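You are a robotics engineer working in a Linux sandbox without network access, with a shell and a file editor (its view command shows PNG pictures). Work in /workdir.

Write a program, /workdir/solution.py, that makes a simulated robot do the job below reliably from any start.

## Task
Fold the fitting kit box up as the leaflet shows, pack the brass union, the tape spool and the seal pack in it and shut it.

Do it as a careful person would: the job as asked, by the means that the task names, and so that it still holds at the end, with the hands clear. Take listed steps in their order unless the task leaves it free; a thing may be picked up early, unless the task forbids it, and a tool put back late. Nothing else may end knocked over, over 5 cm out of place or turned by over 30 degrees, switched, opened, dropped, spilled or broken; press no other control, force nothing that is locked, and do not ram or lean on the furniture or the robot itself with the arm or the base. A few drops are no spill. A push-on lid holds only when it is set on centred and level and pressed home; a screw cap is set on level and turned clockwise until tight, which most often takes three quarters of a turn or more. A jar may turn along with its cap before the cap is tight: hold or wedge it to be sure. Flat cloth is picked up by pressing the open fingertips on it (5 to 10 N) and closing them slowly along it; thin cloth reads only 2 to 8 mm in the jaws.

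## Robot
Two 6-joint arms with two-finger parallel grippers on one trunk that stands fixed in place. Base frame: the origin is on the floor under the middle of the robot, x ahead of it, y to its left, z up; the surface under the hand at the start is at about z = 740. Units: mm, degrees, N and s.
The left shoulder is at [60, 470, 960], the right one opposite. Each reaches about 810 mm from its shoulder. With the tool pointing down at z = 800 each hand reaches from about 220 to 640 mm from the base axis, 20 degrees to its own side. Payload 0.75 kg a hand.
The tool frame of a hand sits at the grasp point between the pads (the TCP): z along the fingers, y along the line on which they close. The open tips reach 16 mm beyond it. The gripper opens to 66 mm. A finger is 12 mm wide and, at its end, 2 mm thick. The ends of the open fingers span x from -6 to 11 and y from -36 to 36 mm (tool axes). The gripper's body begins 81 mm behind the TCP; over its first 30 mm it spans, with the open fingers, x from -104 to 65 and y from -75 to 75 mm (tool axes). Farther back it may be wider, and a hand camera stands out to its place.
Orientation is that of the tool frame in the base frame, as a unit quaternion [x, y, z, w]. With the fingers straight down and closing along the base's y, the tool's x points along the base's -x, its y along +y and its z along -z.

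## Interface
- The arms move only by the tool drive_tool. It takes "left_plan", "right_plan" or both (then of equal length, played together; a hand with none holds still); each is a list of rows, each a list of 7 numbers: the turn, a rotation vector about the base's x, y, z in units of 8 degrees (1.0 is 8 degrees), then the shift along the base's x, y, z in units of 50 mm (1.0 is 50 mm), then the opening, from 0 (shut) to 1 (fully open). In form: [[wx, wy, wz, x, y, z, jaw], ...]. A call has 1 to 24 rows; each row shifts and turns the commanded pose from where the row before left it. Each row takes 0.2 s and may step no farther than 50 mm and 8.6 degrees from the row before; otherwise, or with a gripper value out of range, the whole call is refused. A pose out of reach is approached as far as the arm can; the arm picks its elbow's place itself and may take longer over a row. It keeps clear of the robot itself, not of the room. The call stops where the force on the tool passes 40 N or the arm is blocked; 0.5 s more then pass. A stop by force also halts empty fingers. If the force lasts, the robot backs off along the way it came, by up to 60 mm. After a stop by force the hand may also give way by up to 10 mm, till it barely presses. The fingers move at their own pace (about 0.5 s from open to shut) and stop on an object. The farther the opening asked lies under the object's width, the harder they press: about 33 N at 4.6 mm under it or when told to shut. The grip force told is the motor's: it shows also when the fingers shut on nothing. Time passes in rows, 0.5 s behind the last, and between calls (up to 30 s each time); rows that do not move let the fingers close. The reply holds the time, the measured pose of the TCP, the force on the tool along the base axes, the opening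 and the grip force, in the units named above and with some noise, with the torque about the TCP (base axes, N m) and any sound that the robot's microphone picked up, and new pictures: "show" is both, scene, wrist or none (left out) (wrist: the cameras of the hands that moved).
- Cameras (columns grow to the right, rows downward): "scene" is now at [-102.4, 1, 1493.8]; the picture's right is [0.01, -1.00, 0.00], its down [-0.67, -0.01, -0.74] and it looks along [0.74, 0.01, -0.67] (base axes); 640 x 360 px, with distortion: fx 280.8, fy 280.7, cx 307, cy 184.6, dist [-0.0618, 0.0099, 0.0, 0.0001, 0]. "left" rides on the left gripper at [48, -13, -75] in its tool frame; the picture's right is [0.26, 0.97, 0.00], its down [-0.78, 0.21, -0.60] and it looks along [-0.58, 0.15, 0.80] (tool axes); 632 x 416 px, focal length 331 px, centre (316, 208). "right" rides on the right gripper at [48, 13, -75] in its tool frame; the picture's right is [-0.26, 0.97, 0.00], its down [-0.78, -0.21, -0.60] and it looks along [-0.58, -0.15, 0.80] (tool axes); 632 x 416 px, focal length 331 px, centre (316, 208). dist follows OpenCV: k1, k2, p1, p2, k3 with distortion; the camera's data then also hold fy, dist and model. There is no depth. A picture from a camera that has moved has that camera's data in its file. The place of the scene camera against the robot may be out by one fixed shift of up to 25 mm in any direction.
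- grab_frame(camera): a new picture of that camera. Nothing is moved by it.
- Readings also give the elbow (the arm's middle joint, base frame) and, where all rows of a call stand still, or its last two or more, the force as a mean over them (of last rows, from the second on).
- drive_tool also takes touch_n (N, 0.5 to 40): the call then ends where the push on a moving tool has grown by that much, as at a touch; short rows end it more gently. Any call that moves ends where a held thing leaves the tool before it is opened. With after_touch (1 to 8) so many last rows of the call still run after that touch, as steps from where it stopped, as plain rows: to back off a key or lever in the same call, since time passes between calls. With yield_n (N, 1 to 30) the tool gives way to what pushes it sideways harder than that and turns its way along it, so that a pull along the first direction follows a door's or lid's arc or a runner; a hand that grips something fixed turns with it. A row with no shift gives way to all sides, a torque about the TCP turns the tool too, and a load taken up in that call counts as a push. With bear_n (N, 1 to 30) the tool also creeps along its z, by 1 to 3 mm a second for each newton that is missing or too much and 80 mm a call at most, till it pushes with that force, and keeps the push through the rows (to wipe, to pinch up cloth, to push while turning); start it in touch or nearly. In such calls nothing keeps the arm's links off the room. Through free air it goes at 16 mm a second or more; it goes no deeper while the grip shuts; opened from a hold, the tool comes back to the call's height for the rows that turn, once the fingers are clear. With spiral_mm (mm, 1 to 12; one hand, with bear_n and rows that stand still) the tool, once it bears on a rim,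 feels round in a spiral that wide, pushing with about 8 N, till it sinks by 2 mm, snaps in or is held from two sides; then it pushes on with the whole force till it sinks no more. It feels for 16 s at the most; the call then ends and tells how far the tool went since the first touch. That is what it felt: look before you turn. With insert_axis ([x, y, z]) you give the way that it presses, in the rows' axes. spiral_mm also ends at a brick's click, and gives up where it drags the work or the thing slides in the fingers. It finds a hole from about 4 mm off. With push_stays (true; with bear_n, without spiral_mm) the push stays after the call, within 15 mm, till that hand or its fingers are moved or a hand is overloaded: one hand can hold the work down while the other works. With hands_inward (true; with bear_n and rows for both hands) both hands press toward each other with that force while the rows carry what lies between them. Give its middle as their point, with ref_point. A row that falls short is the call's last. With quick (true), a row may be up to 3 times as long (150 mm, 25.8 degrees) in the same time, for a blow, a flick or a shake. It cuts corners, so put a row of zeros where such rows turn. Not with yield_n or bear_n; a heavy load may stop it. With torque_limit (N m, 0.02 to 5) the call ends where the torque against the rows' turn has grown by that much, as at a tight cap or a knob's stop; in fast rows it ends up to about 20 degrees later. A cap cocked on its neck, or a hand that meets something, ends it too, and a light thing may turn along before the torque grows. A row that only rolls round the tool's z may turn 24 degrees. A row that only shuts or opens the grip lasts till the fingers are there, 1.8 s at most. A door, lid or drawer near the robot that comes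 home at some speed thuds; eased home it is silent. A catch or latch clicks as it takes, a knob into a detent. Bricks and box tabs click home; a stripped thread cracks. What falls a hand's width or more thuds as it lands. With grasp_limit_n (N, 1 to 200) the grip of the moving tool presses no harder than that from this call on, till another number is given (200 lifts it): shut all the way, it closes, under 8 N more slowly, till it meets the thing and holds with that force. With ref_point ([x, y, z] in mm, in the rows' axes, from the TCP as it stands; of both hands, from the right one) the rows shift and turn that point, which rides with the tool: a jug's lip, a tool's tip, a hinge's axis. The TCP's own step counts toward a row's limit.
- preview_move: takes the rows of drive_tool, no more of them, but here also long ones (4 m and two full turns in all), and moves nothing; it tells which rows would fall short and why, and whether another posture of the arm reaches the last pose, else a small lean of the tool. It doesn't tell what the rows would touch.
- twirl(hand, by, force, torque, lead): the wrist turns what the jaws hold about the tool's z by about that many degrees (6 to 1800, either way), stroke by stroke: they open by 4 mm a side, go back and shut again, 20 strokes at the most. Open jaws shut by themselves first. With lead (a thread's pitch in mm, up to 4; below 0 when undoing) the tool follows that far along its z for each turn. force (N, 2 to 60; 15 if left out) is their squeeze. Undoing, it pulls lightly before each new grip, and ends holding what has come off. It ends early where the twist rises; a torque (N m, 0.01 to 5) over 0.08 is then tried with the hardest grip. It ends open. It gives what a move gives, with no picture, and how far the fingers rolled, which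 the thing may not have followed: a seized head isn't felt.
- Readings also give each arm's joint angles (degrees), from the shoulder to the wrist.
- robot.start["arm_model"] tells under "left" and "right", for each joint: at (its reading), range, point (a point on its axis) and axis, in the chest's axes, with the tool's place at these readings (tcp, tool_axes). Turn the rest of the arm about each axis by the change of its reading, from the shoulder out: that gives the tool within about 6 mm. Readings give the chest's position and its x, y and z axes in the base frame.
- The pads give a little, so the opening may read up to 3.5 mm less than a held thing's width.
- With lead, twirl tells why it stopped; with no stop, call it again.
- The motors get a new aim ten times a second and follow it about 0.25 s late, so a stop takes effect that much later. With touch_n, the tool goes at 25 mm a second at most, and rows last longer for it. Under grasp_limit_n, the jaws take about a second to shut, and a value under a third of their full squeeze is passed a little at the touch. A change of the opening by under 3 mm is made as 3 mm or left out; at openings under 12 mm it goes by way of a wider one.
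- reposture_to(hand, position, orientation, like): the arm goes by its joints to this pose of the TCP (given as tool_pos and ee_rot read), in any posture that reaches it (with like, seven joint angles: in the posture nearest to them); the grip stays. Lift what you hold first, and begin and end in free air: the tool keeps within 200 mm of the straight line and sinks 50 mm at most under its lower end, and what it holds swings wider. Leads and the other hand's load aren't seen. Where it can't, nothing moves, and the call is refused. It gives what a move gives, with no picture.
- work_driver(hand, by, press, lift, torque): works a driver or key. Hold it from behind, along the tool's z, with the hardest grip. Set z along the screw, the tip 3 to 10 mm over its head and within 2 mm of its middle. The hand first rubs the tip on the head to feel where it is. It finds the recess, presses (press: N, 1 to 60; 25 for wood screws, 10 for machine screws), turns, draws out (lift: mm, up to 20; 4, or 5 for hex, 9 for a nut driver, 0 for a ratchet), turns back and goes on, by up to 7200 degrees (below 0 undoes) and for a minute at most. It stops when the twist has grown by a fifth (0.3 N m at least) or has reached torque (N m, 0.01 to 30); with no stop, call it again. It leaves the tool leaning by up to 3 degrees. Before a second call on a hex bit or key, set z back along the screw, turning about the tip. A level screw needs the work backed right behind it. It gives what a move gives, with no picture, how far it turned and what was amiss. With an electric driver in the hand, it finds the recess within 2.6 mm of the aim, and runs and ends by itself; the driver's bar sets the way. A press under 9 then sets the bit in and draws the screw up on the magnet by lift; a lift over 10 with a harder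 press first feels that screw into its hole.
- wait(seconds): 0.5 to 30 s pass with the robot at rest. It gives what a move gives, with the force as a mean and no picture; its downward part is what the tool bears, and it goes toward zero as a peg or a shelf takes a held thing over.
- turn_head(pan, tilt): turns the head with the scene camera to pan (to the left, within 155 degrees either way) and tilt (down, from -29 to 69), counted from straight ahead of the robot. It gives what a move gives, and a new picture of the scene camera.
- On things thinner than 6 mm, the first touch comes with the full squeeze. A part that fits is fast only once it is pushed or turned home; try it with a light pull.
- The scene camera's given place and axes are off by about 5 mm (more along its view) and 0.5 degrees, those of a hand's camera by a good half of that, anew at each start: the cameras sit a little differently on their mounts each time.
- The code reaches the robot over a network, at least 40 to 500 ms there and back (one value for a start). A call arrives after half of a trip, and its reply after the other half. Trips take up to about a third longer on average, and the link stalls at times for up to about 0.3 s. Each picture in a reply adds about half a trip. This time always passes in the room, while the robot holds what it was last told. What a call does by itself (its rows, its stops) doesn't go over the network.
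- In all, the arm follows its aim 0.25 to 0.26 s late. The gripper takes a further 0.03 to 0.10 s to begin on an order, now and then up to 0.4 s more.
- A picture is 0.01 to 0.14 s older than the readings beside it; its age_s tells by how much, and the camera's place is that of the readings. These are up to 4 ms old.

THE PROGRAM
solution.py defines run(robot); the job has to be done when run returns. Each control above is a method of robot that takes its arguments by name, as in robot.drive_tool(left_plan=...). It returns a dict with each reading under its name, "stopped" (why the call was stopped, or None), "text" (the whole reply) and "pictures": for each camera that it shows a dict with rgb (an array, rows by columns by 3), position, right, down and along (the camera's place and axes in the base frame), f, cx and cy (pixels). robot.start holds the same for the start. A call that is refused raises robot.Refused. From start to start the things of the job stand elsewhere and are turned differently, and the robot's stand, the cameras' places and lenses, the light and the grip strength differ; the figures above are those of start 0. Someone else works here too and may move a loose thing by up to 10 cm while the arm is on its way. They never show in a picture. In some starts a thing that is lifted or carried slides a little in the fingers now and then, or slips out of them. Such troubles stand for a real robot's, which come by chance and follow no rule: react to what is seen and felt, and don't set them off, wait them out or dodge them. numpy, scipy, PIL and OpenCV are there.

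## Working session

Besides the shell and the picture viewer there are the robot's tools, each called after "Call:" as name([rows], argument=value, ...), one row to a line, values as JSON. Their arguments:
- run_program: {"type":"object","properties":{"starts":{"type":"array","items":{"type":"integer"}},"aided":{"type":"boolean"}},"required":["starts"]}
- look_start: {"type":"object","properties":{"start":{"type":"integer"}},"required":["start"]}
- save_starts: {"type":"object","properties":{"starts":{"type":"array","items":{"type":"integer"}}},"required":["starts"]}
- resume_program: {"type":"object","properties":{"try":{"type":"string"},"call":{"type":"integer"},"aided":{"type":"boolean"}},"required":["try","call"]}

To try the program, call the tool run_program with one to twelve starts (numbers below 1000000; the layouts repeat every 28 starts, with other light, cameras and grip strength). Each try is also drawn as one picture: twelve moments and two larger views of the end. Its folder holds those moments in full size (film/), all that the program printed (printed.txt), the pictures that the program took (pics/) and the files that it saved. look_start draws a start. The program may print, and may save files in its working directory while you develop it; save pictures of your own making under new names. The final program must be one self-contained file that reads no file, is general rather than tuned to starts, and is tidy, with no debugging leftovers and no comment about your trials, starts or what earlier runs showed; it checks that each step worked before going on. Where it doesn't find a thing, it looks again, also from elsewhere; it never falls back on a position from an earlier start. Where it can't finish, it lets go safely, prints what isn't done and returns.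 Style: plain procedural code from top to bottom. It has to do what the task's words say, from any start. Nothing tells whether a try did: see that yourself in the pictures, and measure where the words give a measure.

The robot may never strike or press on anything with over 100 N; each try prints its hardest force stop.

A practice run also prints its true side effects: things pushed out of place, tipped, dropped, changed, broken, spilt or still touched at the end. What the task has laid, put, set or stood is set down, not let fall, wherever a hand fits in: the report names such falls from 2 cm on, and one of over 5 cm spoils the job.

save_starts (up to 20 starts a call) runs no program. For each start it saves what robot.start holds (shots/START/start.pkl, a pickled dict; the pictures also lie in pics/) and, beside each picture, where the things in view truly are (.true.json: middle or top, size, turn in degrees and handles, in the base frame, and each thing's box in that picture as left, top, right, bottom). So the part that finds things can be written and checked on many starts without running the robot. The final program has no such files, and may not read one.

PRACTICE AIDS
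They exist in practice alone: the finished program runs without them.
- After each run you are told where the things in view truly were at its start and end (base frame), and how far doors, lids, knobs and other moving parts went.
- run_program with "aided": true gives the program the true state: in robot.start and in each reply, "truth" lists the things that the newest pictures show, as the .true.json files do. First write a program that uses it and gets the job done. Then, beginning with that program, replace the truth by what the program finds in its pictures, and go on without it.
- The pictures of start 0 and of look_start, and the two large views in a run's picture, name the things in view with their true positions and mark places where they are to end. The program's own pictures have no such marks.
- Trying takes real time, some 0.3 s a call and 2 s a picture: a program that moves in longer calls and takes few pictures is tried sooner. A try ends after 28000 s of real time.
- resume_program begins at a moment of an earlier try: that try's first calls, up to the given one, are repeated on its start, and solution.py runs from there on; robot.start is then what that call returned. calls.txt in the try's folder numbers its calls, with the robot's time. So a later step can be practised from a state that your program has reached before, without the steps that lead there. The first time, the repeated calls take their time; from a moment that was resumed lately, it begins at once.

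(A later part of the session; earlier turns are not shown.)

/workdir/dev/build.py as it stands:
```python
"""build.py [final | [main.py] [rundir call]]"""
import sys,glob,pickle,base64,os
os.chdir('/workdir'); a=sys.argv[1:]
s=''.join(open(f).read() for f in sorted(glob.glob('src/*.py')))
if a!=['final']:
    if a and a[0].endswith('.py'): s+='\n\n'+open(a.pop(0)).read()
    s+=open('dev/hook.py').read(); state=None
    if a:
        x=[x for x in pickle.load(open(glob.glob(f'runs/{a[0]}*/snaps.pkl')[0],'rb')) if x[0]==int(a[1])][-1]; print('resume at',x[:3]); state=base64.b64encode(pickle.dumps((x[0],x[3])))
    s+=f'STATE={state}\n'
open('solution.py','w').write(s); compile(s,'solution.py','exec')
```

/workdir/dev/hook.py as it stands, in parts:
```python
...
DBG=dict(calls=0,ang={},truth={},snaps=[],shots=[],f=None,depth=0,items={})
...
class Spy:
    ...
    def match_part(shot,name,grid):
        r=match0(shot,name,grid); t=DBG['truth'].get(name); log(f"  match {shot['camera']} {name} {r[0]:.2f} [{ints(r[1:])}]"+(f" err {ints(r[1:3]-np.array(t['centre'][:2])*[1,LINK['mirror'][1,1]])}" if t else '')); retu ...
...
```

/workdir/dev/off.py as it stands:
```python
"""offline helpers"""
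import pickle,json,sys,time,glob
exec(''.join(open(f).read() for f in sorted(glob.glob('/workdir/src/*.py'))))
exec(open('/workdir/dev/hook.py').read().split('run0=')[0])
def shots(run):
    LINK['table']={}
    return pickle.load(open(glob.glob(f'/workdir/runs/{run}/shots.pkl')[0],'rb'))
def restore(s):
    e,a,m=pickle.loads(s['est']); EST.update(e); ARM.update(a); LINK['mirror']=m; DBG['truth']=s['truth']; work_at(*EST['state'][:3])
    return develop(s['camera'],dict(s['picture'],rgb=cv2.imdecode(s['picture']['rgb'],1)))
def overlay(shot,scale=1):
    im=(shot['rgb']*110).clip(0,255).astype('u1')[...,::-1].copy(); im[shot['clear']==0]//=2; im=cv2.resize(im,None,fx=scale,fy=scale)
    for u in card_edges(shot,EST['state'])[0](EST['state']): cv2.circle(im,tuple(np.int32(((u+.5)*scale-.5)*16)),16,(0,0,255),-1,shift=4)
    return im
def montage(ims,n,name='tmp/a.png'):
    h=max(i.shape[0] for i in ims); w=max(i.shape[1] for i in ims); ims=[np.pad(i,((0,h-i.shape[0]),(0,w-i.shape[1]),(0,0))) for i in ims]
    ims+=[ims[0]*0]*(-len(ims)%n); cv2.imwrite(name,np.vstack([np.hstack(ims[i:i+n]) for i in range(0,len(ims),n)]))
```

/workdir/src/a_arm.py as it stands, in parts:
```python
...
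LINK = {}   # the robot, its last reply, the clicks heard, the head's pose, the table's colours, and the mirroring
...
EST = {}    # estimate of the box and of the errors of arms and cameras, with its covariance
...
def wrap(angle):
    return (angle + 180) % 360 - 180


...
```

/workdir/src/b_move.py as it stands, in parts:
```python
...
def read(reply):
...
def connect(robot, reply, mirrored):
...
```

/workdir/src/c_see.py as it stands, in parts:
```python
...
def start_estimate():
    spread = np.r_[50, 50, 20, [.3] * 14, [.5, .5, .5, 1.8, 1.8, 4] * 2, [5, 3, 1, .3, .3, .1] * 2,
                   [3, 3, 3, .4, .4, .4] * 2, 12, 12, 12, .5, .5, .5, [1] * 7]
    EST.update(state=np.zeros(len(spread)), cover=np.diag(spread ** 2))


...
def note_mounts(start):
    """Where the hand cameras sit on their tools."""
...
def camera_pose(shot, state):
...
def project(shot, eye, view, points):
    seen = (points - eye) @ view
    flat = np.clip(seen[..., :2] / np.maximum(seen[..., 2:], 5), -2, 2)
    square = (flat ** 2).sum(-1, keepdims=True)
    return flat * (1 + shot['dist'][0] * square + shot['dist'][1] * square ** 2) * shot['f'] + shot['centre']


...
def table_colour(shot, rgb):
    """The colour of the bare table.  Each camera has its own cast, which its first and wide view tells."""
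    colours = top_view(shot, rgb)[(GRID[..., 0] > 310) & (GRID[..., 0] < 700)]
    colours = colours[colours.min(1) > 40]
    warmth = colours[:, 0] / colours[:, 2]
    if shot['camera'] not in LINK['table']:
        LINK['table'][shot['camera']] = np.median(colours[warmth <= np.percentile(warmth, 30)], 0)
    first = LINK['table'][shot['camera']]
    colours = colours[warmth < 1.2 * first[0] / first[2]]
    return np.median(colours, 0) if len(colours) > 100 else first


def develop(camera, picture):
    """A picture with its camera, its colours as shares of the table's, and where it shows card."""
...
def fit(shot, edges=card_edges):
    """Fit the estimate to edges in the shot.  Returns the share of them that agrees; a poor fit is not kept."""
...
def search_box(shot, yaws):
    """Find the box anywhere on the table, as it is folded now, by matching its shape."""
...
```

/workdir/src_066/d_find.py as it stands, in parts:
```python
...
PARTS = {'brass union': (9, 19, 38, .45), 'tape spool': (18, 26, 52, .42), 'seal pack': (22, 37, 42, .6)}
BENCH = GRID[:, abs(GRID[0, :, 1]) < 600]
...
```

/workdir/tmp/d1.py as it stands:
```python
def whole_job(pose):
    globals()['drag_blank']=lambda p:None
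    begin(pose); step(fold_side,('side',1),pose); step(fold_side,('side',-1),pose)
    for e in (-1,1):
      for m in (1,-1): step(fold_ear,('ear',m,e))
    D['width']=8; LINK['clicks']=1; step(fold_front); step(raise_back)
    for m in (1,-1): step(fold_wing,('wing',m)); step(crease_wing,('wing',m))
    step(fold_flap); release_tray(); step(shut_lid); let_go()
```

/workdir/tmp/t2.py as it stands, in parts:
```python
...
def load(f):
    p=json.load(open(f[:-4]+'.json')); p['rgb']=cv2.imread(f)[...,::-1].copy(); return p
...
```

```bash
cd /workdir && sed -i 's/np.percentile(warmth, 30)/np.percentile(warmth, 20)/' src/c_see.py && cat > tmp/q7.py <<'E'
exec(open('dev/off.py').read())
import os
DBG['f']=open('/dev/null','w')
rows=[]
for n in map(int,sys.argv[1:]):
    st=pickle.load(open(f'shots/{n}/start.pkl','rb')); T={x['name']:x for x in (lambda j:j if isinstance(j,list) else j.get('things',j))(json.load(open(f'shots/{n}/pics/000_scene.true.json')))}
    start_estimate(); connect(None,st,False); note_mounts(st)
    shot=develop('scene',st['pictures']['scene']); fits={}
    for first in (90,270):
        start_estimate(); search_box(shot, range(first, first + 180, 4)); sh=fit(shot); fits[sh]=dict(EST)
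    EST.update(fits[max(fits)]); b=T['fitting kit box']
    r=dict(n=n,best=max(fits),worst=min(fits),err=np.linalg.norm(EST['state'][:2]-b['centre'][:2]),yaw=abs(wrap(EST['state'][2]-b['yaw'])))
    for name in PARTS:
        m=match_part(shot,name,BENCH); r[name[:4]]=m[0] if name in T else np.nan; r[name[:4]+'e']=np.linalg.norm(np.array(m[1:3])-T[name]['centre'][:2]) if name in T else np.nan
    for c in ('scene','left','right'):
        p=st['pictures'][c]; s=develop(c,p); t=LINK['table'][c]; r[c[0]+'RB']=t[0]/t[2]; r[c[0]+'GB']=t[1]/np.sqrt(t[0]*t[2]); r[c[0]+'lum']=t.mean()
        g=p['rgb'].astype('f4').mean(2); r[c[0]+'noise']=np.median(abs(cv2.Laplacian(g,-1)))
        r[c[0]+'sharp']=np.percentile(np.hypot(*np.gradient(g)),99.7)/np.percentile(np.hypot(*np.gradient(cv2.GaussianBlur(g,(0,0),2))),99.7)
        r[c[0]+'sat']=((p['rgb'][...,0]>253)&(s['card']>0)).sum()/max((s['card']>0).sum(),1)
    rows.append(r)
pickle.dump(rows,open(f'tmp/rows{sys.argv[1]}.pkl','wb'))
E
python3 tmp/q7.py $(seq 1000 1019) $(seq 2000 2029) & python3 tmp/q7.py $(seq 2030 2079); wait
python3 - <<'E'
import pickle,numpy as np
R=pickle.load(open('/workdir/tmp/rows1000.pkl','rb'))+pickle.load(open('/workdir/tmp/rows2030.pkl','rb'))
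for k in R[0]:
    if k=='n': continue
    v=sorted((r[k],r['n']) for r in R if r[k]==r[k])
    print(k,' '.join(f'{a:.2f}@{b}' for a,b in v[:3]),'..',f'{v[len(v)//2][0]:.2f}','..',' '.join(f'{a:.2f}@{b}' for a,b in v[-3:]))
E
```

```text
best 0.60@2052 0.75@2063 0.76@2007 .. 0.97 .. 1.00@1002 1.00@1012 1.00@2010
worst 0.32@2052 0.42@2068 0.42@2020 .. 0.52 .. 0.59@2034 0.61@2038 0.62@1002
err 1.17@1003 1.20@2015 1.32@2047 .. 8.80 .. 17.34@2058 17.68@2025 19.75@2069
yaw 0.00@1019 0.00@2051 0.01@2046 .. 0.28 .. 1.00@2006 1.14@2079 1.33@1009
bras 0.18@2065 0.56@2002 0.71@2030 .. 0.84 .. 0.89@1008 0.90@2051 0.90@2066
brase 1.00@1004 2.00@2015 2.00@2032 .. 11.40 .. 21.19@2069 21.40@2067 21.59@2025
tape 0.44@2013 0.44@2069 0.45@2041 .. 0.69 .. 0.76@2002 0.76@1010 0.76@2003
tapee 1.00@2015 1.00@2049 1.41@1019 .. 9.22 .. 23.77@2069 684.95@2013 686.23@2041
seal 0.58@2018 0.62@1017 0.75@2062 .. 0.86 .. 0.90@1014 0.90@2022 0.91@2050
seale 0.00@2014 1.00@1000 3.00@2035 .. 9.43 .. 21.02@2069 24.35@2058 761.65@2018
sRB 0.71@2001 0.76@2041 0.81@2012 .. 0.93 .. 1.06@2050 1.08@2064 1.12@2051
sGB 0.98@2055 0.98@1017 0.99@2073 .. 1.01 .. 1.04@2001 1.05@2067 1.05@2006
slum 93.03@1008 97.96@2076 100.22@2003 .. 129.13 .. 167.98@1005 170.13@2034 177.22@2052
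snoise 1.67@1012 2.00@2017 2.00@2058 .. 3.67 .. 6.33@2009 6.33@1003 6.67@2008
ssharp 2.31@1007 2.32@2058 2.34@2029 .. 2.90 .. 3.51@2078 3.53@2002 3.67@2022
ssat 0.00@1004 0.00@1006 0.00@1008 .. 0.00 .. 0.20@2055 0.20@2035 0.25@2037
lRB 0.81@2020 0.81@2004 0.82@2001 .. 0.94 .. 1.06@2019 1.06@2039 1.10@2066
lGB 0.97@2030 0.98@2047 0.98@1019 .. 1.01 .. 1.04@2074 1.04@2038 1.04@2063
llum 98.82@2042 99.49@2051 100.41@2062 .. 129.79 .. 167.36@2031 171.02@1018 189.20@2052
lnoise 1.33@2009 1.33@2018 1.33@2031 .. 2.67 .. 5.00@2069 5.00@1002 5.00@1010
lsharp 1.74@2048 1.80@2045 1.93@1001 .. 2.48 .. 3.47@2012 3.55@2010 3.58@2015
lsat 0.00@1001 0.00@1004 0.00@1007 .. 0.00 .. 0.68@2014 0.75@1018 0.75@2031
rRB 0.77@2041 0.77@2001 0.79@2078 .. 0.94 .. 1.10@2064 1.17@1000 1.22@2015
rGB 0.98@2015 0.98@2045 0.98@2013 .. 1.01 .. 1.04@2038 1.04@1015 1.04@2010
rlum 103.79@2054 105.03@1005 109.04@2050 .. 125.32 .. 160.10@2021 168.74@2036 169.74@2033
rnoise 1.33@2044 1.67@2005 1.67@2036 .. 2.67 .. 5.33@2025 5.33@2028 5.33@2053
rsharp 1.90@2057 1.90@2034 1.92@1018 .. 2.70 .. 3.65@2023 3.85@2006 3.93@2022
rsat 0.00@1001 0.00@1005 0.00@1006 .. 0.00 .. 0.53@2033 0.54@2021 0.70@2036
```

```bash
cd /workdir && cat > tmp/q8.py <<'E'
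exec(open('dev/off.py').read())
DBG['f']=open('/dev/null','w'); ims=[]
for n,name in ((2052,None),(2065,'brass union'),(2013,'tape spool'),(2041,'tape spool'),(2069,'tape spool'),(2018,'seal pack')):
    st=pickle.load(open(f'shots/{n}/start.pkl','rb')); T={x['name']:x for x in (lambda j:j if isinstance(j,list) else j.get('things',j))(json.load(open(f'shots/{n}/pics/000_scene.true.json')))}
    start_estimate(); connect(None,st,False); note_mounts(st)
    shot=develop('scene',st['pictures']['scene']); im=st['pictures']['scene']['rgb'][...,::-1].copy()
    if name:
        m=match_part(shot,name,BENCH); print(n,name,m,T[name]['centre'])
        for p,c in ((np.r_[m[1:3],750],(0,0,255)),(np.array(T[name]['centre']),(0,255,0))):
            cv2.circle(im,tuple(np.int32(project(shot,*camera_pose(shot,EST['state']),p))),16,c,1)
    ims.append(im)
montage(ims,2)
E
python3 tmp/q8.py
```

```text
2065 brass union (0.18056568524660946, np.float64(619.0), np.float64(237.0), 0) [635.0, 219.0, 752.0]
2013 tape spool (0.44510515460484884, np.float64(382.0), np.float64(-399.0), 0) [674.0, 222.0, 749.0]
2041 tape spool (0.445985159207846, np.float64(373.0), np.float64(-393.0), 0) [674.0, 222.0, 749.0]
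2069 tape spool (0.4376488326687503, np.float64(376.0), np.float64(-411.0), 0) [674.0, 222.0, 749.0]
2018 seal pack (0.5684163366203328, np.float64(322.0), np.float64(417.0), np.float64(144.0)) [406.0, -334.0, 751.0]
```

View /workdir/tmp/a.png

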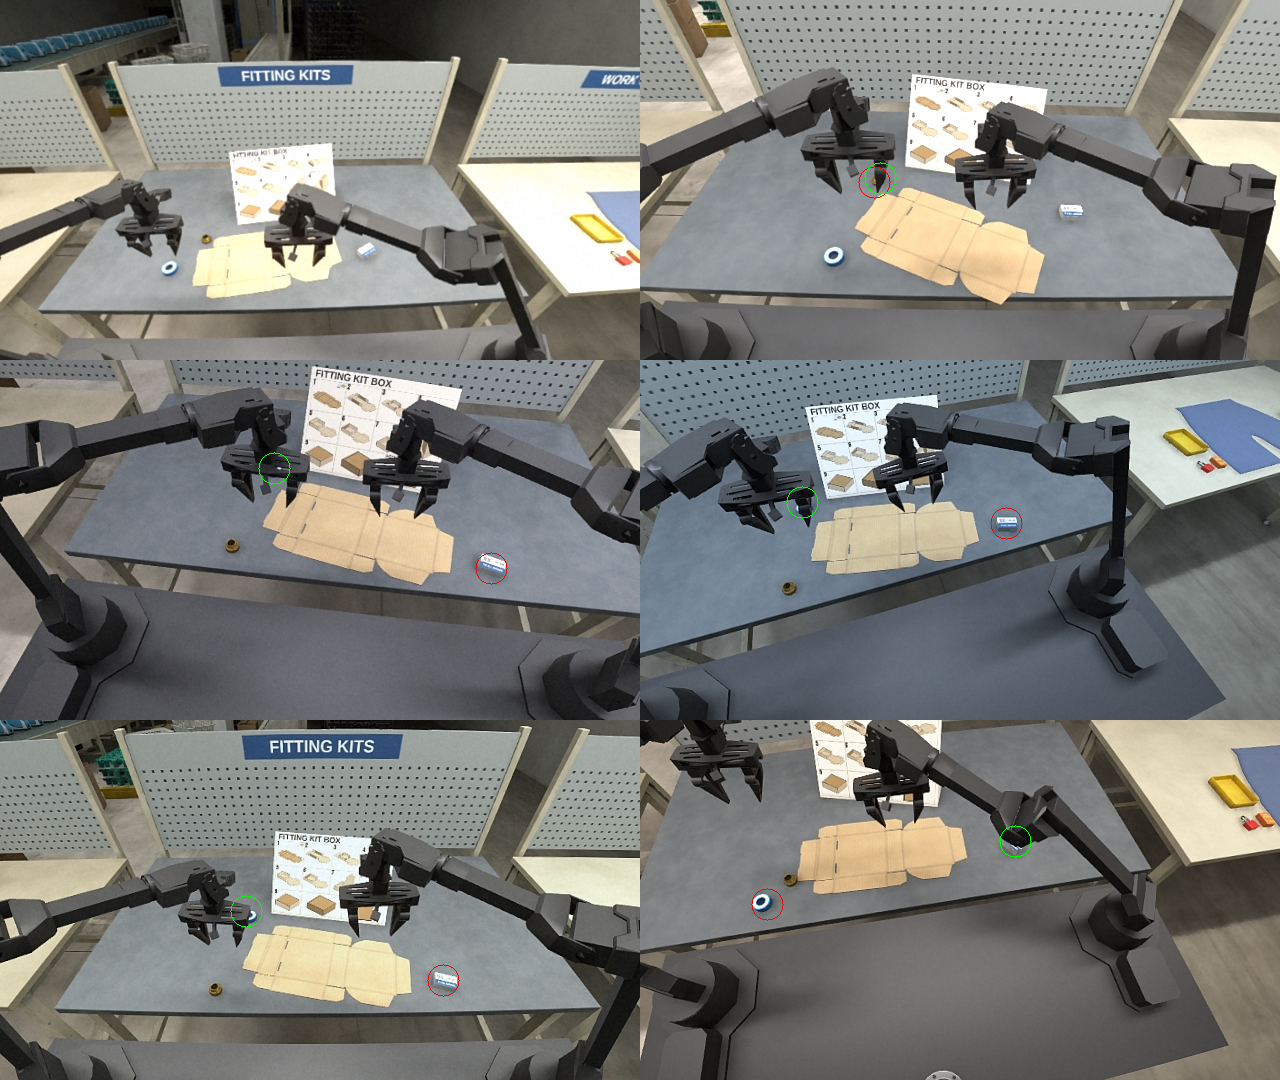

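```bash
cd /workdir && python3 dev/build.py && python3 dev/dry.py "exec(open('tmp/d1.py').read()); whole_job(HOME)" | tail -2
```

```text
shut_lid ()
   -> True 42s
```

Call:
run_program(starts=[44,2052,2001,2015,2031,1018,2036,2037,1008,2048,2008,1007], aided=true)

```text
start 44: the program ran to its end; ended at 792 s after 339 calls; force stops 0; side effects: none; picture: runs/072_start44/film.png
truly, at the start (base frame, mm): fitting kit box middle [375.0, 116.0, 741.0], turned 159.0 degrees; brass union middle [532.0, 298.0, 752.0], turned 163.0 degrees; fitting kit box inside top [374.0, 115.0, 743.0], turned 159.0 degrees; tape spool middle [363.0, 408.0, 749.0], turned 139.0 degrees; seal pack middle [397.0, -334.0, 751.0], turned 42.0 degrees; fitting kit box back wall middle [335.0, 16.0, 741.0], turned to -0.0 degrees (shut 90.0, open 0.0); fitting kit box lid middle [298.0, -79.0, 741.0], turned to 0.0 degrees (shut 90.0, open 0.0); fitting kit box right lid wing middle [207.0, -46.0, 741.0], turned to 0.0 degrees (shut 90.0, open 0.0); fitting kit box right back ear middle [236.0, 56.0, 741.0], turned to 0.0 degrees (shut 90.0, open 0.0); fitting kit box right front ear middle [314.0, 255.0, 741.0], turned to -0.0 degrees (shut 90.0, open 0.0); fitting kit box left lid wing middle [387.0, -117.0, 741.0], turned to 0.0 degrees (shut 90.0, open 0.0); fitting kit box front wall middle [414.0, 216.0, 741.0], turned to -0.0 degrees (shut 90.0, open 0.0); fitting kit box wall top middle [424.0, 243.0, 741.0], turned to -0.0 degrees (shut 90.0, open 0.0); fitting kit box left back ear middle [435.0, -22.0, 741.0], turned to 0.0 degrees (shut 90.0, open 0.0); fitting kit box lid flap middle [263.0, -169.0, 741.0], turned to 0.0 degrees (shut 90.0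, open 0.0); fitting kit box inner wall middle [435.0, 270.0, 741.0], turned to 0.0 degrees (shut 90.0, open 0.0)
truly, at the end (base frame, mm): fitting kit box middle [387.0, 10.0, 741.0], turned -179.0 degrees; brass union middle [355.0, 41.0, 755.0], turned 95.0 degrees; fitting kit box inside top [387.0, 8.0, 743.0], turned -179.0 degrees; tape spool middle [417.0, 43.0, 752.0], turned 61.0 degrees; seal pack middle [357.0, -22.0, 754.0], turned 90.0 degrees; fitting kit box wall top middle [387.0, 89.0, 793.0], turned to 88.0 degrees (shut 90.0, open 0.0); fitting kit box front wall middle [387.0, 92.0, 767.0], turned to 89.4 degrees (shut 90.0, open 0.0); fitting kit box inner wall middle [387.0, 85.0, 768.0], turned to 91.2 degrees (shut 90.0, open 0.0); fitting kit box back wall middle [388.0, -72.0, 767.0], turned to 87.7 degrees (shut 90.0, open 0.0); fitting kit box lid middle [387.0, 3.0, 789.0], turned to 94.7 degrees (shut 90.0, open 0.0); fitting kit box right side middle [306.0, 9.0, 767.0], turned to 89.7 degrees (shut 90.0, open 0.0); fitting kit box left side middle [469.0, 11.0, 767.0], turned to 89.7 degrees (shut 90.0, open 0.0); box leaflet middle [752.0, 129.0, 873.0], turned -98.0 degrees
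truly, parts that move: fitting kit box back wall turns from 90 (shut) to 0 (open) degrees: -0 at the start, -2.7 to 90.5 on the way, 87.7 at the end; fitting kit box lid turns from 90 (shut) to 0 (open) degrees: 0 at the start, -1.4 to 94.8 on the way, 94.7 at the end; fitting kit box right lid wing turns from 90 (shut) to 0 (open) degrees: 0 at the start, 0 to 165.5 on the way, 94.1 at the end; fitting kit box right back ear turns from 90 (shut) to 0 (open) degrees: 0 at the start, -36 to 154 on the way, 89.5 at the end; fitting kit box right front ear turns from 90 (shut) to 0 (open) degrees: -0 at the start, -36 to 153.4 on the way, 89.7 at the end; fitting kit box left lid wing turns from 90 (shut) to 0 (open) degrees: 0 at the start, 0 to 155.7 on the way, 92.5 at the end; fitting kit box front wall turns from 90 (shut) to 0 (open) degrees: -0 at the start, -0.1 to 90.5 on the way, 89.4 at the end; fitting kit box wall top turns from 90 (shut) to 0 (open) degrees: -0 at the start, -0 to 89.9 on the way, 88 at the end
The box is folded, packed and shut.

start 2052: the program ran to its end; ended at 1035 s after 425 calls; force stops 0; side effects: none; picture: runs/072_start2052/film.png
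truly, at the start (base frame, mm): fitting kit box middle [484.0, 187.0, 741.0], turned -172.0 degrees; brass union middle [583.0, 369.0, 752.0], turned -75.0 degrees; fitting kit box inside top [484.0, 185.0, 743.0], turned -172.0 degrees; tape spool middle [448.0, 462.0, 749.0], turned 77.0 degrees; seal pack middle [502.0, -245.0, 751.0], turned 122.0 degrees; fitting kit box right front ear middle [363.0, 279.0, 741.0], turned to -0.0 degrees (shut 90.0, open 0.0); fitting kit box inner wall middle [461.0, 350.0, 741.0], turned to -0.0 degrees (shut 90.0, open 0.0); fitting kit box wall top middle [465.0, 322.0, 741.0], turned to -0.0 degrees (shut 90.0, open 0.0); fitting kit box front wall middle [469.0, 293.0, 741.0], turned to -0.0 degrees (shut 90.0, open 0.0); fitting kit box right back ear middle [392.0, 66.0, 741.0], turned to 0.0 degrees (shut 90.0, open 0.0); fitting kit box right lid wing middle [417.0, -37.0, 741.0], turned to 0.0 degrees (shut 90.0, open 0.0); fitting kit box right side middle [378.0, 172.0, 741.0], turned to -0.0 degrees (shut 90.0, open 0.0); fitting kit box back wall middle [499.0, 81.0, 741.0], turned to -0.0 degrees (shut 90.0, open 0.0); fitting kit box left front ear middle [575.0, 308.0, 741.0], turned to -0.0 degrees (shut 90.0, open 0.0); fitting kit box lid middle [512.0, -21.0, 741.0], turned to 0.0 degrees (shut 90.0, open 0.0); fitting kit box lid flap middle [526.0, -117.0, 741.0], turned to 0.0 degrees (shut 90.0, open 0.0)
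truly, at the end (base frame, mm): fitting kit box middle [389.0, 4.0, 741.0], turned -178.0 degrees; brass union middle [357.0, 31.0, 755.0], turned -164.0 degrees; fitting kit box inside top [389.0, 2.0, 743.0], turned -178.0 degrees; tape spool middle [419.0, 33.0, 752.0], turned -12.0 degrees; seal pack middle [544.0, -381.0, 751.0], turned 100.0 degrees; fitting kit box lid flap middle [397.0, -241.0, 880.0], turned to 62.3 degrees (shut 90.0, open 0.0); fitting kit box right lid wing middle [320.0, -176.0, 833.0], turned to 94.8 degrees (shut 90.0, open 0.0); fitting kit box lid middle [395.0, -182.0, 815.0], turned to -0.4 degrees (shut 90.0, open 0.0); fitting kit box left lid wing middle [471.0, -171.0, 833.0], turned to 92.1 degrees (shut 90.0, open 0.0)
truly, parts that move: fitting kit box right front ear turns from 90 (shut) to 0 (open) degrees: -0 at the start, -61.1 to 153.5 on the way, 89.6 at the end; fitting kit box inner wall turns from 90 (shut) to 0 (open) degrees: -0 at the start, -0 to 110.9 on the way, 90.1 at the end; fitting kit box wall top turns from 90 (shut) to 0 (open) degrees: -0 at the start, -0 to 97 on the way, 89.1 at the end; fitting kit box front wall turns from 90 (shut) to 0 (open) degrees: -0 at the start, -0.1 to 90.5 on the way, 89.4 at the end; fitting kit box right back ear turns from 90 (shut) to 0 (open) degrees: 0 at the start, -61 to 154.1 on the way, 89.1 at the end; fitting kit box right lid wing turns from 90 (shut) to 0 (open) degrees: 0 at the start, 0 to 159 on the way, 94.8 at the end; fitting kit box right side turns from 90 (shut) to 0 (open) degrees: -0 at the start, -0 to 155.6 on the way, 89.8 at the end; fitting kit box back wall turns from 90 (shut) to 0 (open) degrees: -0 at the start, -2.7 to 61.8 on the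 way, 35.6 at the end
Stopped, because the tape spool is not firmly in the hand.  Not done: packing the parts; shutting the lid.

start 2001: the program ran to its end; ended at 770 s after 343 calls; force stops 0; side effects: none; picture: runs/072_start2001/film.png
truly, at the start (base frame, mm): fitting kit box middle [434.0, 18.0, 741.0], turned -168.0 degrees; brass union middle [547.0, 306.0, 752.0], turned -64.0 degrees; fitting kit box inside top [435.0, 16.0, 743.0], turned -168.0 degrees; tape spool middle [466.0, 386.0, 749.0], turned 74.0 degrees; seal pack middle [347.0, -353.0, 751.0], turned 55.0 degrees; fitting kit box right side middle [329.0, -4.0, 741.0], turned to -0.0 degrees (shut 90.0, open 0.0); fitting kit box right back ear middle [351.0, -108.0, 741.0], turned to 0.0 degrees (shut 90.0, open 0.0); fitting kit box right front ear middle [308.0, 101.0, 741.0], turned to -0.0 degrees (shut 90.0, open 0.0); fitting kit box back wall middle [456.0, -87.0, 741.0], turned to -0.0 degrees (shut 90.0, open 0.0); fitting kit box right lid wing middle [383.0, -210.0, 741.0], turned to 0.0 degrees (shut 90.0, open 0.0); fitting kit box front wall middle [412.0, 123.0, 741.0], turned to -0.0 degrees (shut 90.0, open 0.0); fitting kit box lid middle [477.0, -187.0, 741.0], turned to 0.0 degrees (shut 90.0, open 0.0); fitting kit box wall top middle [407.0, 151.0, 741.0], turned to -0.0 degrees (shut 90.0, open 0.0); fitting kit box inner wall middle [401.0, 179.0, 741.0], turned to -0.0 degrees (shut 90.0, open 0.0); fitting kit box left side middle [539.0, 40.0, 741.0], turned to -0.0 degrees (shut 90.0, open 0.0); fitting kit box left back ear middle [561.0, -65.0, 741.0], turned to 0.0 degrees (shut 90.0, open 0.0)
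truly, at the end (base frame, mm): fitting kit box middle [388.0, 16.0, 741.0], turned -177.0 degrees; brass union middle [358.0, 42.0, 755.0], turned -132.0 degrees; fitting kit box inside top [389.0, 14.0, 743.0], turned -177.0 degrees; tape spool middle [418.0, 45.0, 752.0], turned -3.0 degrees; seal pack middle [362.0, -24.0, 754.0], turned 92.0 degrees; fitting kit box wall top middle [384.0, 94.0, 793.0], turned to 89.2 degrees (shut 90.0, open 0.0); fitting kit box front wall middle [384.0, 98.0, 767.0], turned to 89.4 degrees (shut 90.0, open 0.0); fitting kit box inner wall middle [385.0, 91.0, 767.0], turned to 90.0 degrees (shut 90.0, open 0.0); fitting kit box back wall middle [393.0, -67.0, 767.0], turned to 87.7 degrees (shut 90.0, open 0.0); fitting kit box lid middle [389.0, 9.0, 790.0], turned to 94.5 degrees (shut 90.0, open 0.0); fitting kit box right side middle [307.0, 12.0, 767.0], turned to 89.7 degrees (shut 90.0, open 0.0); fitting kit box right lid wing middle [313.0, 7.0, 770.0], turned to 93.7 degrees (shut 90.0, open 0.0); fitting kit box left side middle [470.0, 20.0, 767.0], turned to 89.7 degrees (shut 90.0, open 0.0); box leaflet middle [742.0, -37.0, 873.0], turned -81.0 degrees
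truly, parts that move: fitting kit box right side turns from 90 (shut) to 0 (open) degrees: -0 at the start, -0 to 151.2 on the way, 89.7 at the end; fitting kit box right back ear turns from 90 (shut) to 0 (open) degrees: 0 at the start, -45.9 to 153.5 on the way, 89.7 at the end; fitting kit box right front ear turns from 90 (shut) to 0 (open) degrees: -0 at the start, -45.9 to 153.7 on the way, 89.6 at the end; fitting kit box back wall turns from 90 (shut) to 0 (open) degrees: -0 at the start, -2.7 to 90.5 on the way, 87.7 at the end; fitting kit box right lid wing turns from 90 (shut) to 0 (open) degrees: 0 at the start, 0 to 159.5 on the way, 93.7 at the end; fitting kit box front wall turns from 90 (shut) to 0 (open) degrees: -0 at the start, -0.1 to 90.5 on the way, 89.4 at the end; fitting kit box lid turns from 90 (shut) to 0 (open) degrees: 0 at the start, -2.4 to 94.5 on the way, 94.5 at the end; fitting kit box wall top turns from 90 (shut) to 0 (open) degrees: -0 at the start, -0 to 97.2 on the way, 89.2 at the end
The box is folded, packed and shut.

start 2015: the program ran to its end; ended at 823 s after 371 calls; force stops 0; side effects: none; picture: runs/072_start2015/film.png
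truly, at the start (base frame, mm): fitting kit box middle [437.0, 106.0, 741.0], turned -165.0 degrees; brass union middle [448.0, 377.0, 752.0], turned -83.0 degrees; fitting kit box inside top [437.0, 104.0, 743.0], turned -165.0 degrees; tape spool middle [586.0, 317.0, 749.0], turned 7.0 degrees; seal pack middle [526.0, -326.0, 751.0], turned 179.0 degrees; fitting kit box right back ear middle [361.0, -25.0, 741.0], turned to 0.0 degrees (shut 90.0, open 0.0); fitting kit box right lid wing middle [398.0, -124.0, 741.0], turned to 0.0 degrees (shut 90.0, open 0.0); fitting kit box back wall middle [464.0, 2.0, 741.0], turned to -0.0 degrees (shut 90.0, open 0.0); fitting kit box right side middle [333.0, 78.0, 741.0], turned to -0.0 degrees (shut 90.0, open 0.0); fitting kit box lid middle [490.0, -96.0, 741.0], turned to 0.0 degrees (shut 90.0, open 0.0); fitting kit box lid flap middle [515.0, -190.0, 741.0], turned to 0.0 degrees (shut 90.0, open 0.0); fitting kit box inner wall middle [394.0, 265.0, 741.0], turned to -0.0 degrees (shut 90.0, open 0.0); fitting kit box wall top middle [401.0, 238.0, 741.0], turned to -0.0 degrees (shut 90.0, open 0.0); fitting kit box left lid wing middle [585.0, -74.0, 741.0], turned to 0.0 degrees (shut 90.0, open 0.0); fitting kit box left back ear middle [567.0, 30.0, 741.0], turned to 0.0 degrees (shut 90.0, open 0.0); fitting kit box front wall middle [409.0, 210.0, 741.0], turned to -0.0 degrees (shut 90.0, open 0.0)
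truly, at the end (base frame, mm): fitting kit box middle [387.0, 10.0, 741.0], turned -180.0 degrees; brass union middle [356.0, 40.0, 755.0], turned -161.0 degrees; fitting kit box inside top [387.0, 9.0, 743.0], turned -180.0 degrees; tape spool middle [417.0, 39.0, 752.0], turned -66.0 degrees; seal pack middle [356.0, -25.0, 754.0], turned -90.0 degrees; fitting kit box wall top middle [387.0, 89.0, 793.0], turned to 90.4 degrees (shut 90.0, open 0.0); fitting kit box front wall middle [387.0, 92.0, 767.0], turned to 89.4 degrees (shut 90.0, open 0.0); fitting kit box inner wall middle [387.0, 85.0, 767.0], turned to 88.8 degrees (shut 90.0, open 0.0); fitting kit box back wall middle [388.0, -72.0, 767.0], turned to 87.6 degrees (shut 90.0, open 0.0); fitting kit box lid middle [387.0, 3.0, 791.0], turned to 93.7 degrees (shut 90.0, open 0.0); fitting kit box right side middle [306.0, 10.0, 767.0], turned to 89.7 degrees (shut 90.0, open 0.0); fitting kit box right lid wing middle [312.0, 6.0, 771.0], turned to 93.6 degrees (shut 90.0, open 0.0); fitting kit box left side middle [469.0, 11.0, 767.0], turned to 89.7 degrees (shut 90.0, open 0.0)
truly, parts that move: fitting kit box right back ear turns from 90 (shut) to 0 (open) degrees: 0 at the start, -48 to 154 on the way, 89.5 at the end; fitting kit box right lid wing turns from 90 (shut) to 0 (open) degrees: 0 at the start, -0.1 to 157.9 on the way, 93.6 at the end; fitting kit box back wall turns from 90 (shut) to 0 (open) degrees: -0 at the start, -2.7 to 90.5 on the way, 87.6 at the end; fitting kit box right side turns from 90 (shut) to 0 (open) degrees: -0 at the start, -0 to 151.8 on the way, 89.7 at the end; fitting kit box lid turns from 90 (shut) to 0 (open) degrees: 0 at the start, -1.4 to 93.7 on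 the way, 93.7 at the end; fitting kit box lid flap turns from 90 (shut) to 0 (open) degrees: 0 at the start, -11.2 to 130.5 on the way, 86.1 at the end; fitting kit box inner wall turns from 90 (shut) to 0 (open) degrees: -0 at the start, -0.3 to 109.5 on the way, 88.8 at the end; fitting kit box wall top turns from 90 (shut) to 0 (open) degrees: -0 at the start, -0 to 97.4 on the way, 90.4 at the end
The box is folded, packed and shut.

start 2031: the program ran to its end; ended at 852 s after 377 calls; force stops 0; side effects: none; picture: runs/072_start2031/film.png
truly, at the start (base frame, mm): fitting kit box middle [401.0, 95.0, 741.0], turned 160.0 degrees; brass union middle [613.0, 299.0, 752.0], turned 163.0 degrees; fitting kit box inside top [401.0, 94.0, 743.0], turned 160.0 degrees; tape spool middle [445.0, 389.0, 749.0], turned -78.0 degrees; seal pack middle [396.0, -283.0, 751.0], turned 156.0 degrees; fitting kit box right lid wing middle [238.0, -71.0, 741.0], turned to 0.0 degrees (shut 90.0, open 0.0); fitting kit box lid middle [330.0, -101.0, 741.0], turned to 0.0 degrees (shut 90.0, open 0.0); fitting kit box right back ear middle [264.0, 32.0, 741.0], turned to 0.0 degrees (shut 90.0, open 0.0); fitting kit box back wall middle [365.0, -5.0, 741.0], turned to -0.0 degrees (shut 90.0, open 0.0); fitting kit box lid flap middle [296.0, -193.0, 741.0], turned to 0.0 degrees (shut 90.0, open 0.0); fitting kit box right front ear middle [338.0, 233.0, 741.0], turned to -0.0 degrees (shut 90.0, open 0.0); fitting kit box left lid wing middle [419.0, -137.0, 741.0], turned to 0.0 degrees (shut 90.0, open 0.0); fitting kit box front wall middle [438.0, 196.0, 741.0], turned to -0.0 degrees (shut 90.0, open 0.0); fitting kit box wall top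 middle [448.0, 223.0, 741.0], turned to -0.0 degrees (shut 90.0, open 0.0); fitting kit box inner wall middle [458.0, 250.0, 741.0], turned to -0.0 degrees (shut 90.0, open 0.0); fitting kit box left back ear middle [465.0, -42.0, 741.0], turned to 0.0 degrees (shut 90.0, open 0.0)
truly, at the end (base frame, mm): fitting kit box middle [394.0, 16.0, 741.0], turned -176.0 degrees; brass union middle [362.0, 41.0, 755.0], turned 94.0 degrees; fitting kit box inside top [394.0, 15.0, 743.0], turned -176.0 degrees; tape spool middle [422.0, 49.0, 752.0], turned -153.0 degrees; seal pack middle [367.0, -25.0, 754.0], turned -87.0 degrees; fitting kit box wall top middle [389.0, 95.0, 793.0], turned to 89.8 degrees (shut 90.0, open 0.0); fitting kit box front wall middle [388.0, 98.0, 767.0], turned to 89.4 degrees (shut 90.0, open 0.0); fitting kit box inner wall middle [389.0, 91.0, 767.0], turned to 89.4 degrees (shut 90.0, open 0.0); fitting kit box back wall middle [400.0, -66.0, 767.0], turned to 87.6 degrees (shut 90.0, open 0.0); fitting kit box lid middle [395.0, 9.0, 790.0], turned to 94.1 degrees (shut 90.0, open 0.0); fitting kit box right side middle [313.0, 11.0, 767.0], turned to 90.1 degrees (shut 90.0, open 0.0); fitting kit box left side middle [476.0, 22.0, 767.0], turned to 89.7 degrees (shut 90.0, open 0.0)
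truly, parts that move: fitting kit box right lid wing turns from 90 (shut) to 0 (open) degrees: 0 at the start, 0 to 158.3 on the way, 93.9 at the end; fitting kit box lid turns from 90 (shut) to 0 (open) degrees: 0 at the start, -2.1 to 94.1 on the way, 94.1 at the end; fitting kit box right back ear turns from 90 (shut) to 0 (open) degrees: 0 at the start, -50.3 to 154.1 on the way, 89.5 at the end; fitting kit box back wall turns from 90 (shut) to 0 (open) degrees: -0 at the start, -2.7 to 90.5 on the way, 87.6 at the end; fitting kit box lid flap turns from 90 (shut) to 0 (open) degrees: 0 at the start, -12.6 to 129.2 on the way, 85.6 at the end; fitting kit box right front ear turns from 90 (shut) to 0 (open) degrees: -0 at the start, -50.3 to 154 on the way, 89.6 at the end; fitting kit box left lid wing turns from 90 (shut) to 0 (open) degrees: 0 at the start, 0 to 155.4 on the way, 92.2 at the end; fitting kit box front wall turns from 90 (shut) to 0 (open) degrees: -0 at the start, -0.1 to 90.5 on the way, 89.4 at the end
The box is folded, packed and shut.

start 1018: the program ran to its end; ended at 780 s after 351 calls; force stops 0; side effects: none; picture: runs/072_start1018/film.png
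truly, at the start (base frame, mm): fitting kit box middle [474.0, 144.0, 741.0], turned 179.0 degrees; brass union middle [611.0, 360.0, 752.0], turned 4.0 degrees; fitting kit box inside top [474.0, 142.0, 743.0], turned 179.0 degrees; tape spool middle [436.0, 420.0, 749.0], turned -39.0 degrees; seal pack middle [440.0, -268.0, 751.0], turned -70.0 degrees; fitting kit box right lid wing middle [374.0, -67.0, 741.0], turned to 0.0 degrees (shut 90.0, open 0.0); fitting kit box right back ear middle [365.0, 39.0, 741.0], turned to 0.0 degrees (shut 90.0, open 0.0); fitting kit box right front ear middle [369.0, 253.0, 741.0], turned to -0.0 degrees (shut 90.0, open 0.0); fitting kit box lid middle [471.0, -65.0, 741.0], turned to 0.0 degrees (shut 90.0, open 0.0); fitting kit box inner wall middle [477.0, 308.0, 741.0], turned to -0.0 degrees (shut 90.0, open 0.0); fitting kit box wall top middle [476.0, 280.0, 741.0], turned to -0.0 degrees (shut 90.0, open 0.0); fitting kit box back wall middle [472.0, 37.0, 741.0], turned to -0.0 degrees (shut 90.0, open 0.0); fitting kit box front wall middle [476.0, 251.0, 741.0], turned to -0.0 degrees (shut 90.0, open 0.0); fitting kit box right side middle [367.0, 146.0, 741.0], turned to -0.0 degrees (shut 90.0, open 0.0); fitting kit box lid flap middle [469.0, -163.0, 741.0], turned to 0.0 degrees (shut 90.0, open 0.0); fitting kit box left lid wing middle [567.0, -70.0, 741.0], turned to 0.0 degrees (shut 90.0, open 0.0)
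truly, at the end (base frame, mm): fitting kit box middle [387.0, 16.0, 741.0], turned -178.0 degrees; brass union middle [356.0, 45.0, 755.0], turned -76.0 degrees; fitting kit box inside top [387.0, 14.0, 743.0], turned -178.0 degrees; tape spool middle [417.0, 45.0, 752.0], turned -119.0 degrees; seal pack middle [358.0, -22.0, 754.0], turned 91.0 degrees; fitting kit box wall top middle [384.0, 94.0, 793.0], turned to 88.1 degrees (shut 90.0, open 0.0); fitting kit box front wall middle [384.0, 98.0, 767.0], turned to 89.4 degrees (shut 90.0, open 0.0); fitting kit box inner wall middle [384.0, 90.0, 768.0], turned to 91.1 degrees (shut 90.0, open 0.0); fitting kit box back wall middle [390.0, -67.0, 767.0], turned to 87.7 degrees (shut 90.0, open 0.0); fitting kit box lid middle [387.0, 9.0, 789.0], turned to 94.7 degrees (shut 90.0, open 0.0); fitting kit box right side middle [305.0, 13.0, 767.0], turned to 89.7 degrees (shut 90.0, open 0.0); fitting kit box left side middle [469.0, 19.0, 767.0], turned to 89.7 degrees (shut 90.0, open 0.0)
truly, parts that move: fitting kit box right lid wing turns from 90 (shut) to 0 (open) degrees: 0 at the start, 0 to 156.4 on the way, 91.1 at the end; fitting kit box right back ear turns from 90 (shut) to 0 (open) degrees: 0 at the start, -37.6 to 154.4 on the way, 89.6 at the end; fitting kit box right front ear turns from 90 (shut) to 0 (open) degrees: -0 at the start, -37.6 to 153.8 on the way, 89.7 at the end; fitting kit box lid turns from 90 (shut) to 0 (open) degrees: 0 at the start, -2.6 to 94.7 on the way, 94.7 at the end; fitting kit box inner wall turns from 90 (shut) to 0 (open) degrees: -0 at the start, -0 to 111.1 on the way, 91.1 at the end; fitting kit box wall top turns from 90 (shut) to 0 (open) degrees: -0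 at the start, -0 to 96.2 on the way, 88.1 at the end; fitting kit box back wall turns from 90 (shut) to 0 (open) degrees: -0 at the start, -2.7 to 90.5 on the way, 87.7 at the end; fitting kit box front wall turns from 90 (shut) to 0 (open) degrees: -0 at the start, -0.1 to 90.5 on the way, 89.4 at the end
The box is folded, packed and shut.

start 2036: the program ran to its end; ended at 804 s after 334 calls; force stops 0; side effects: none; picture: runs/072_start2036/film.png
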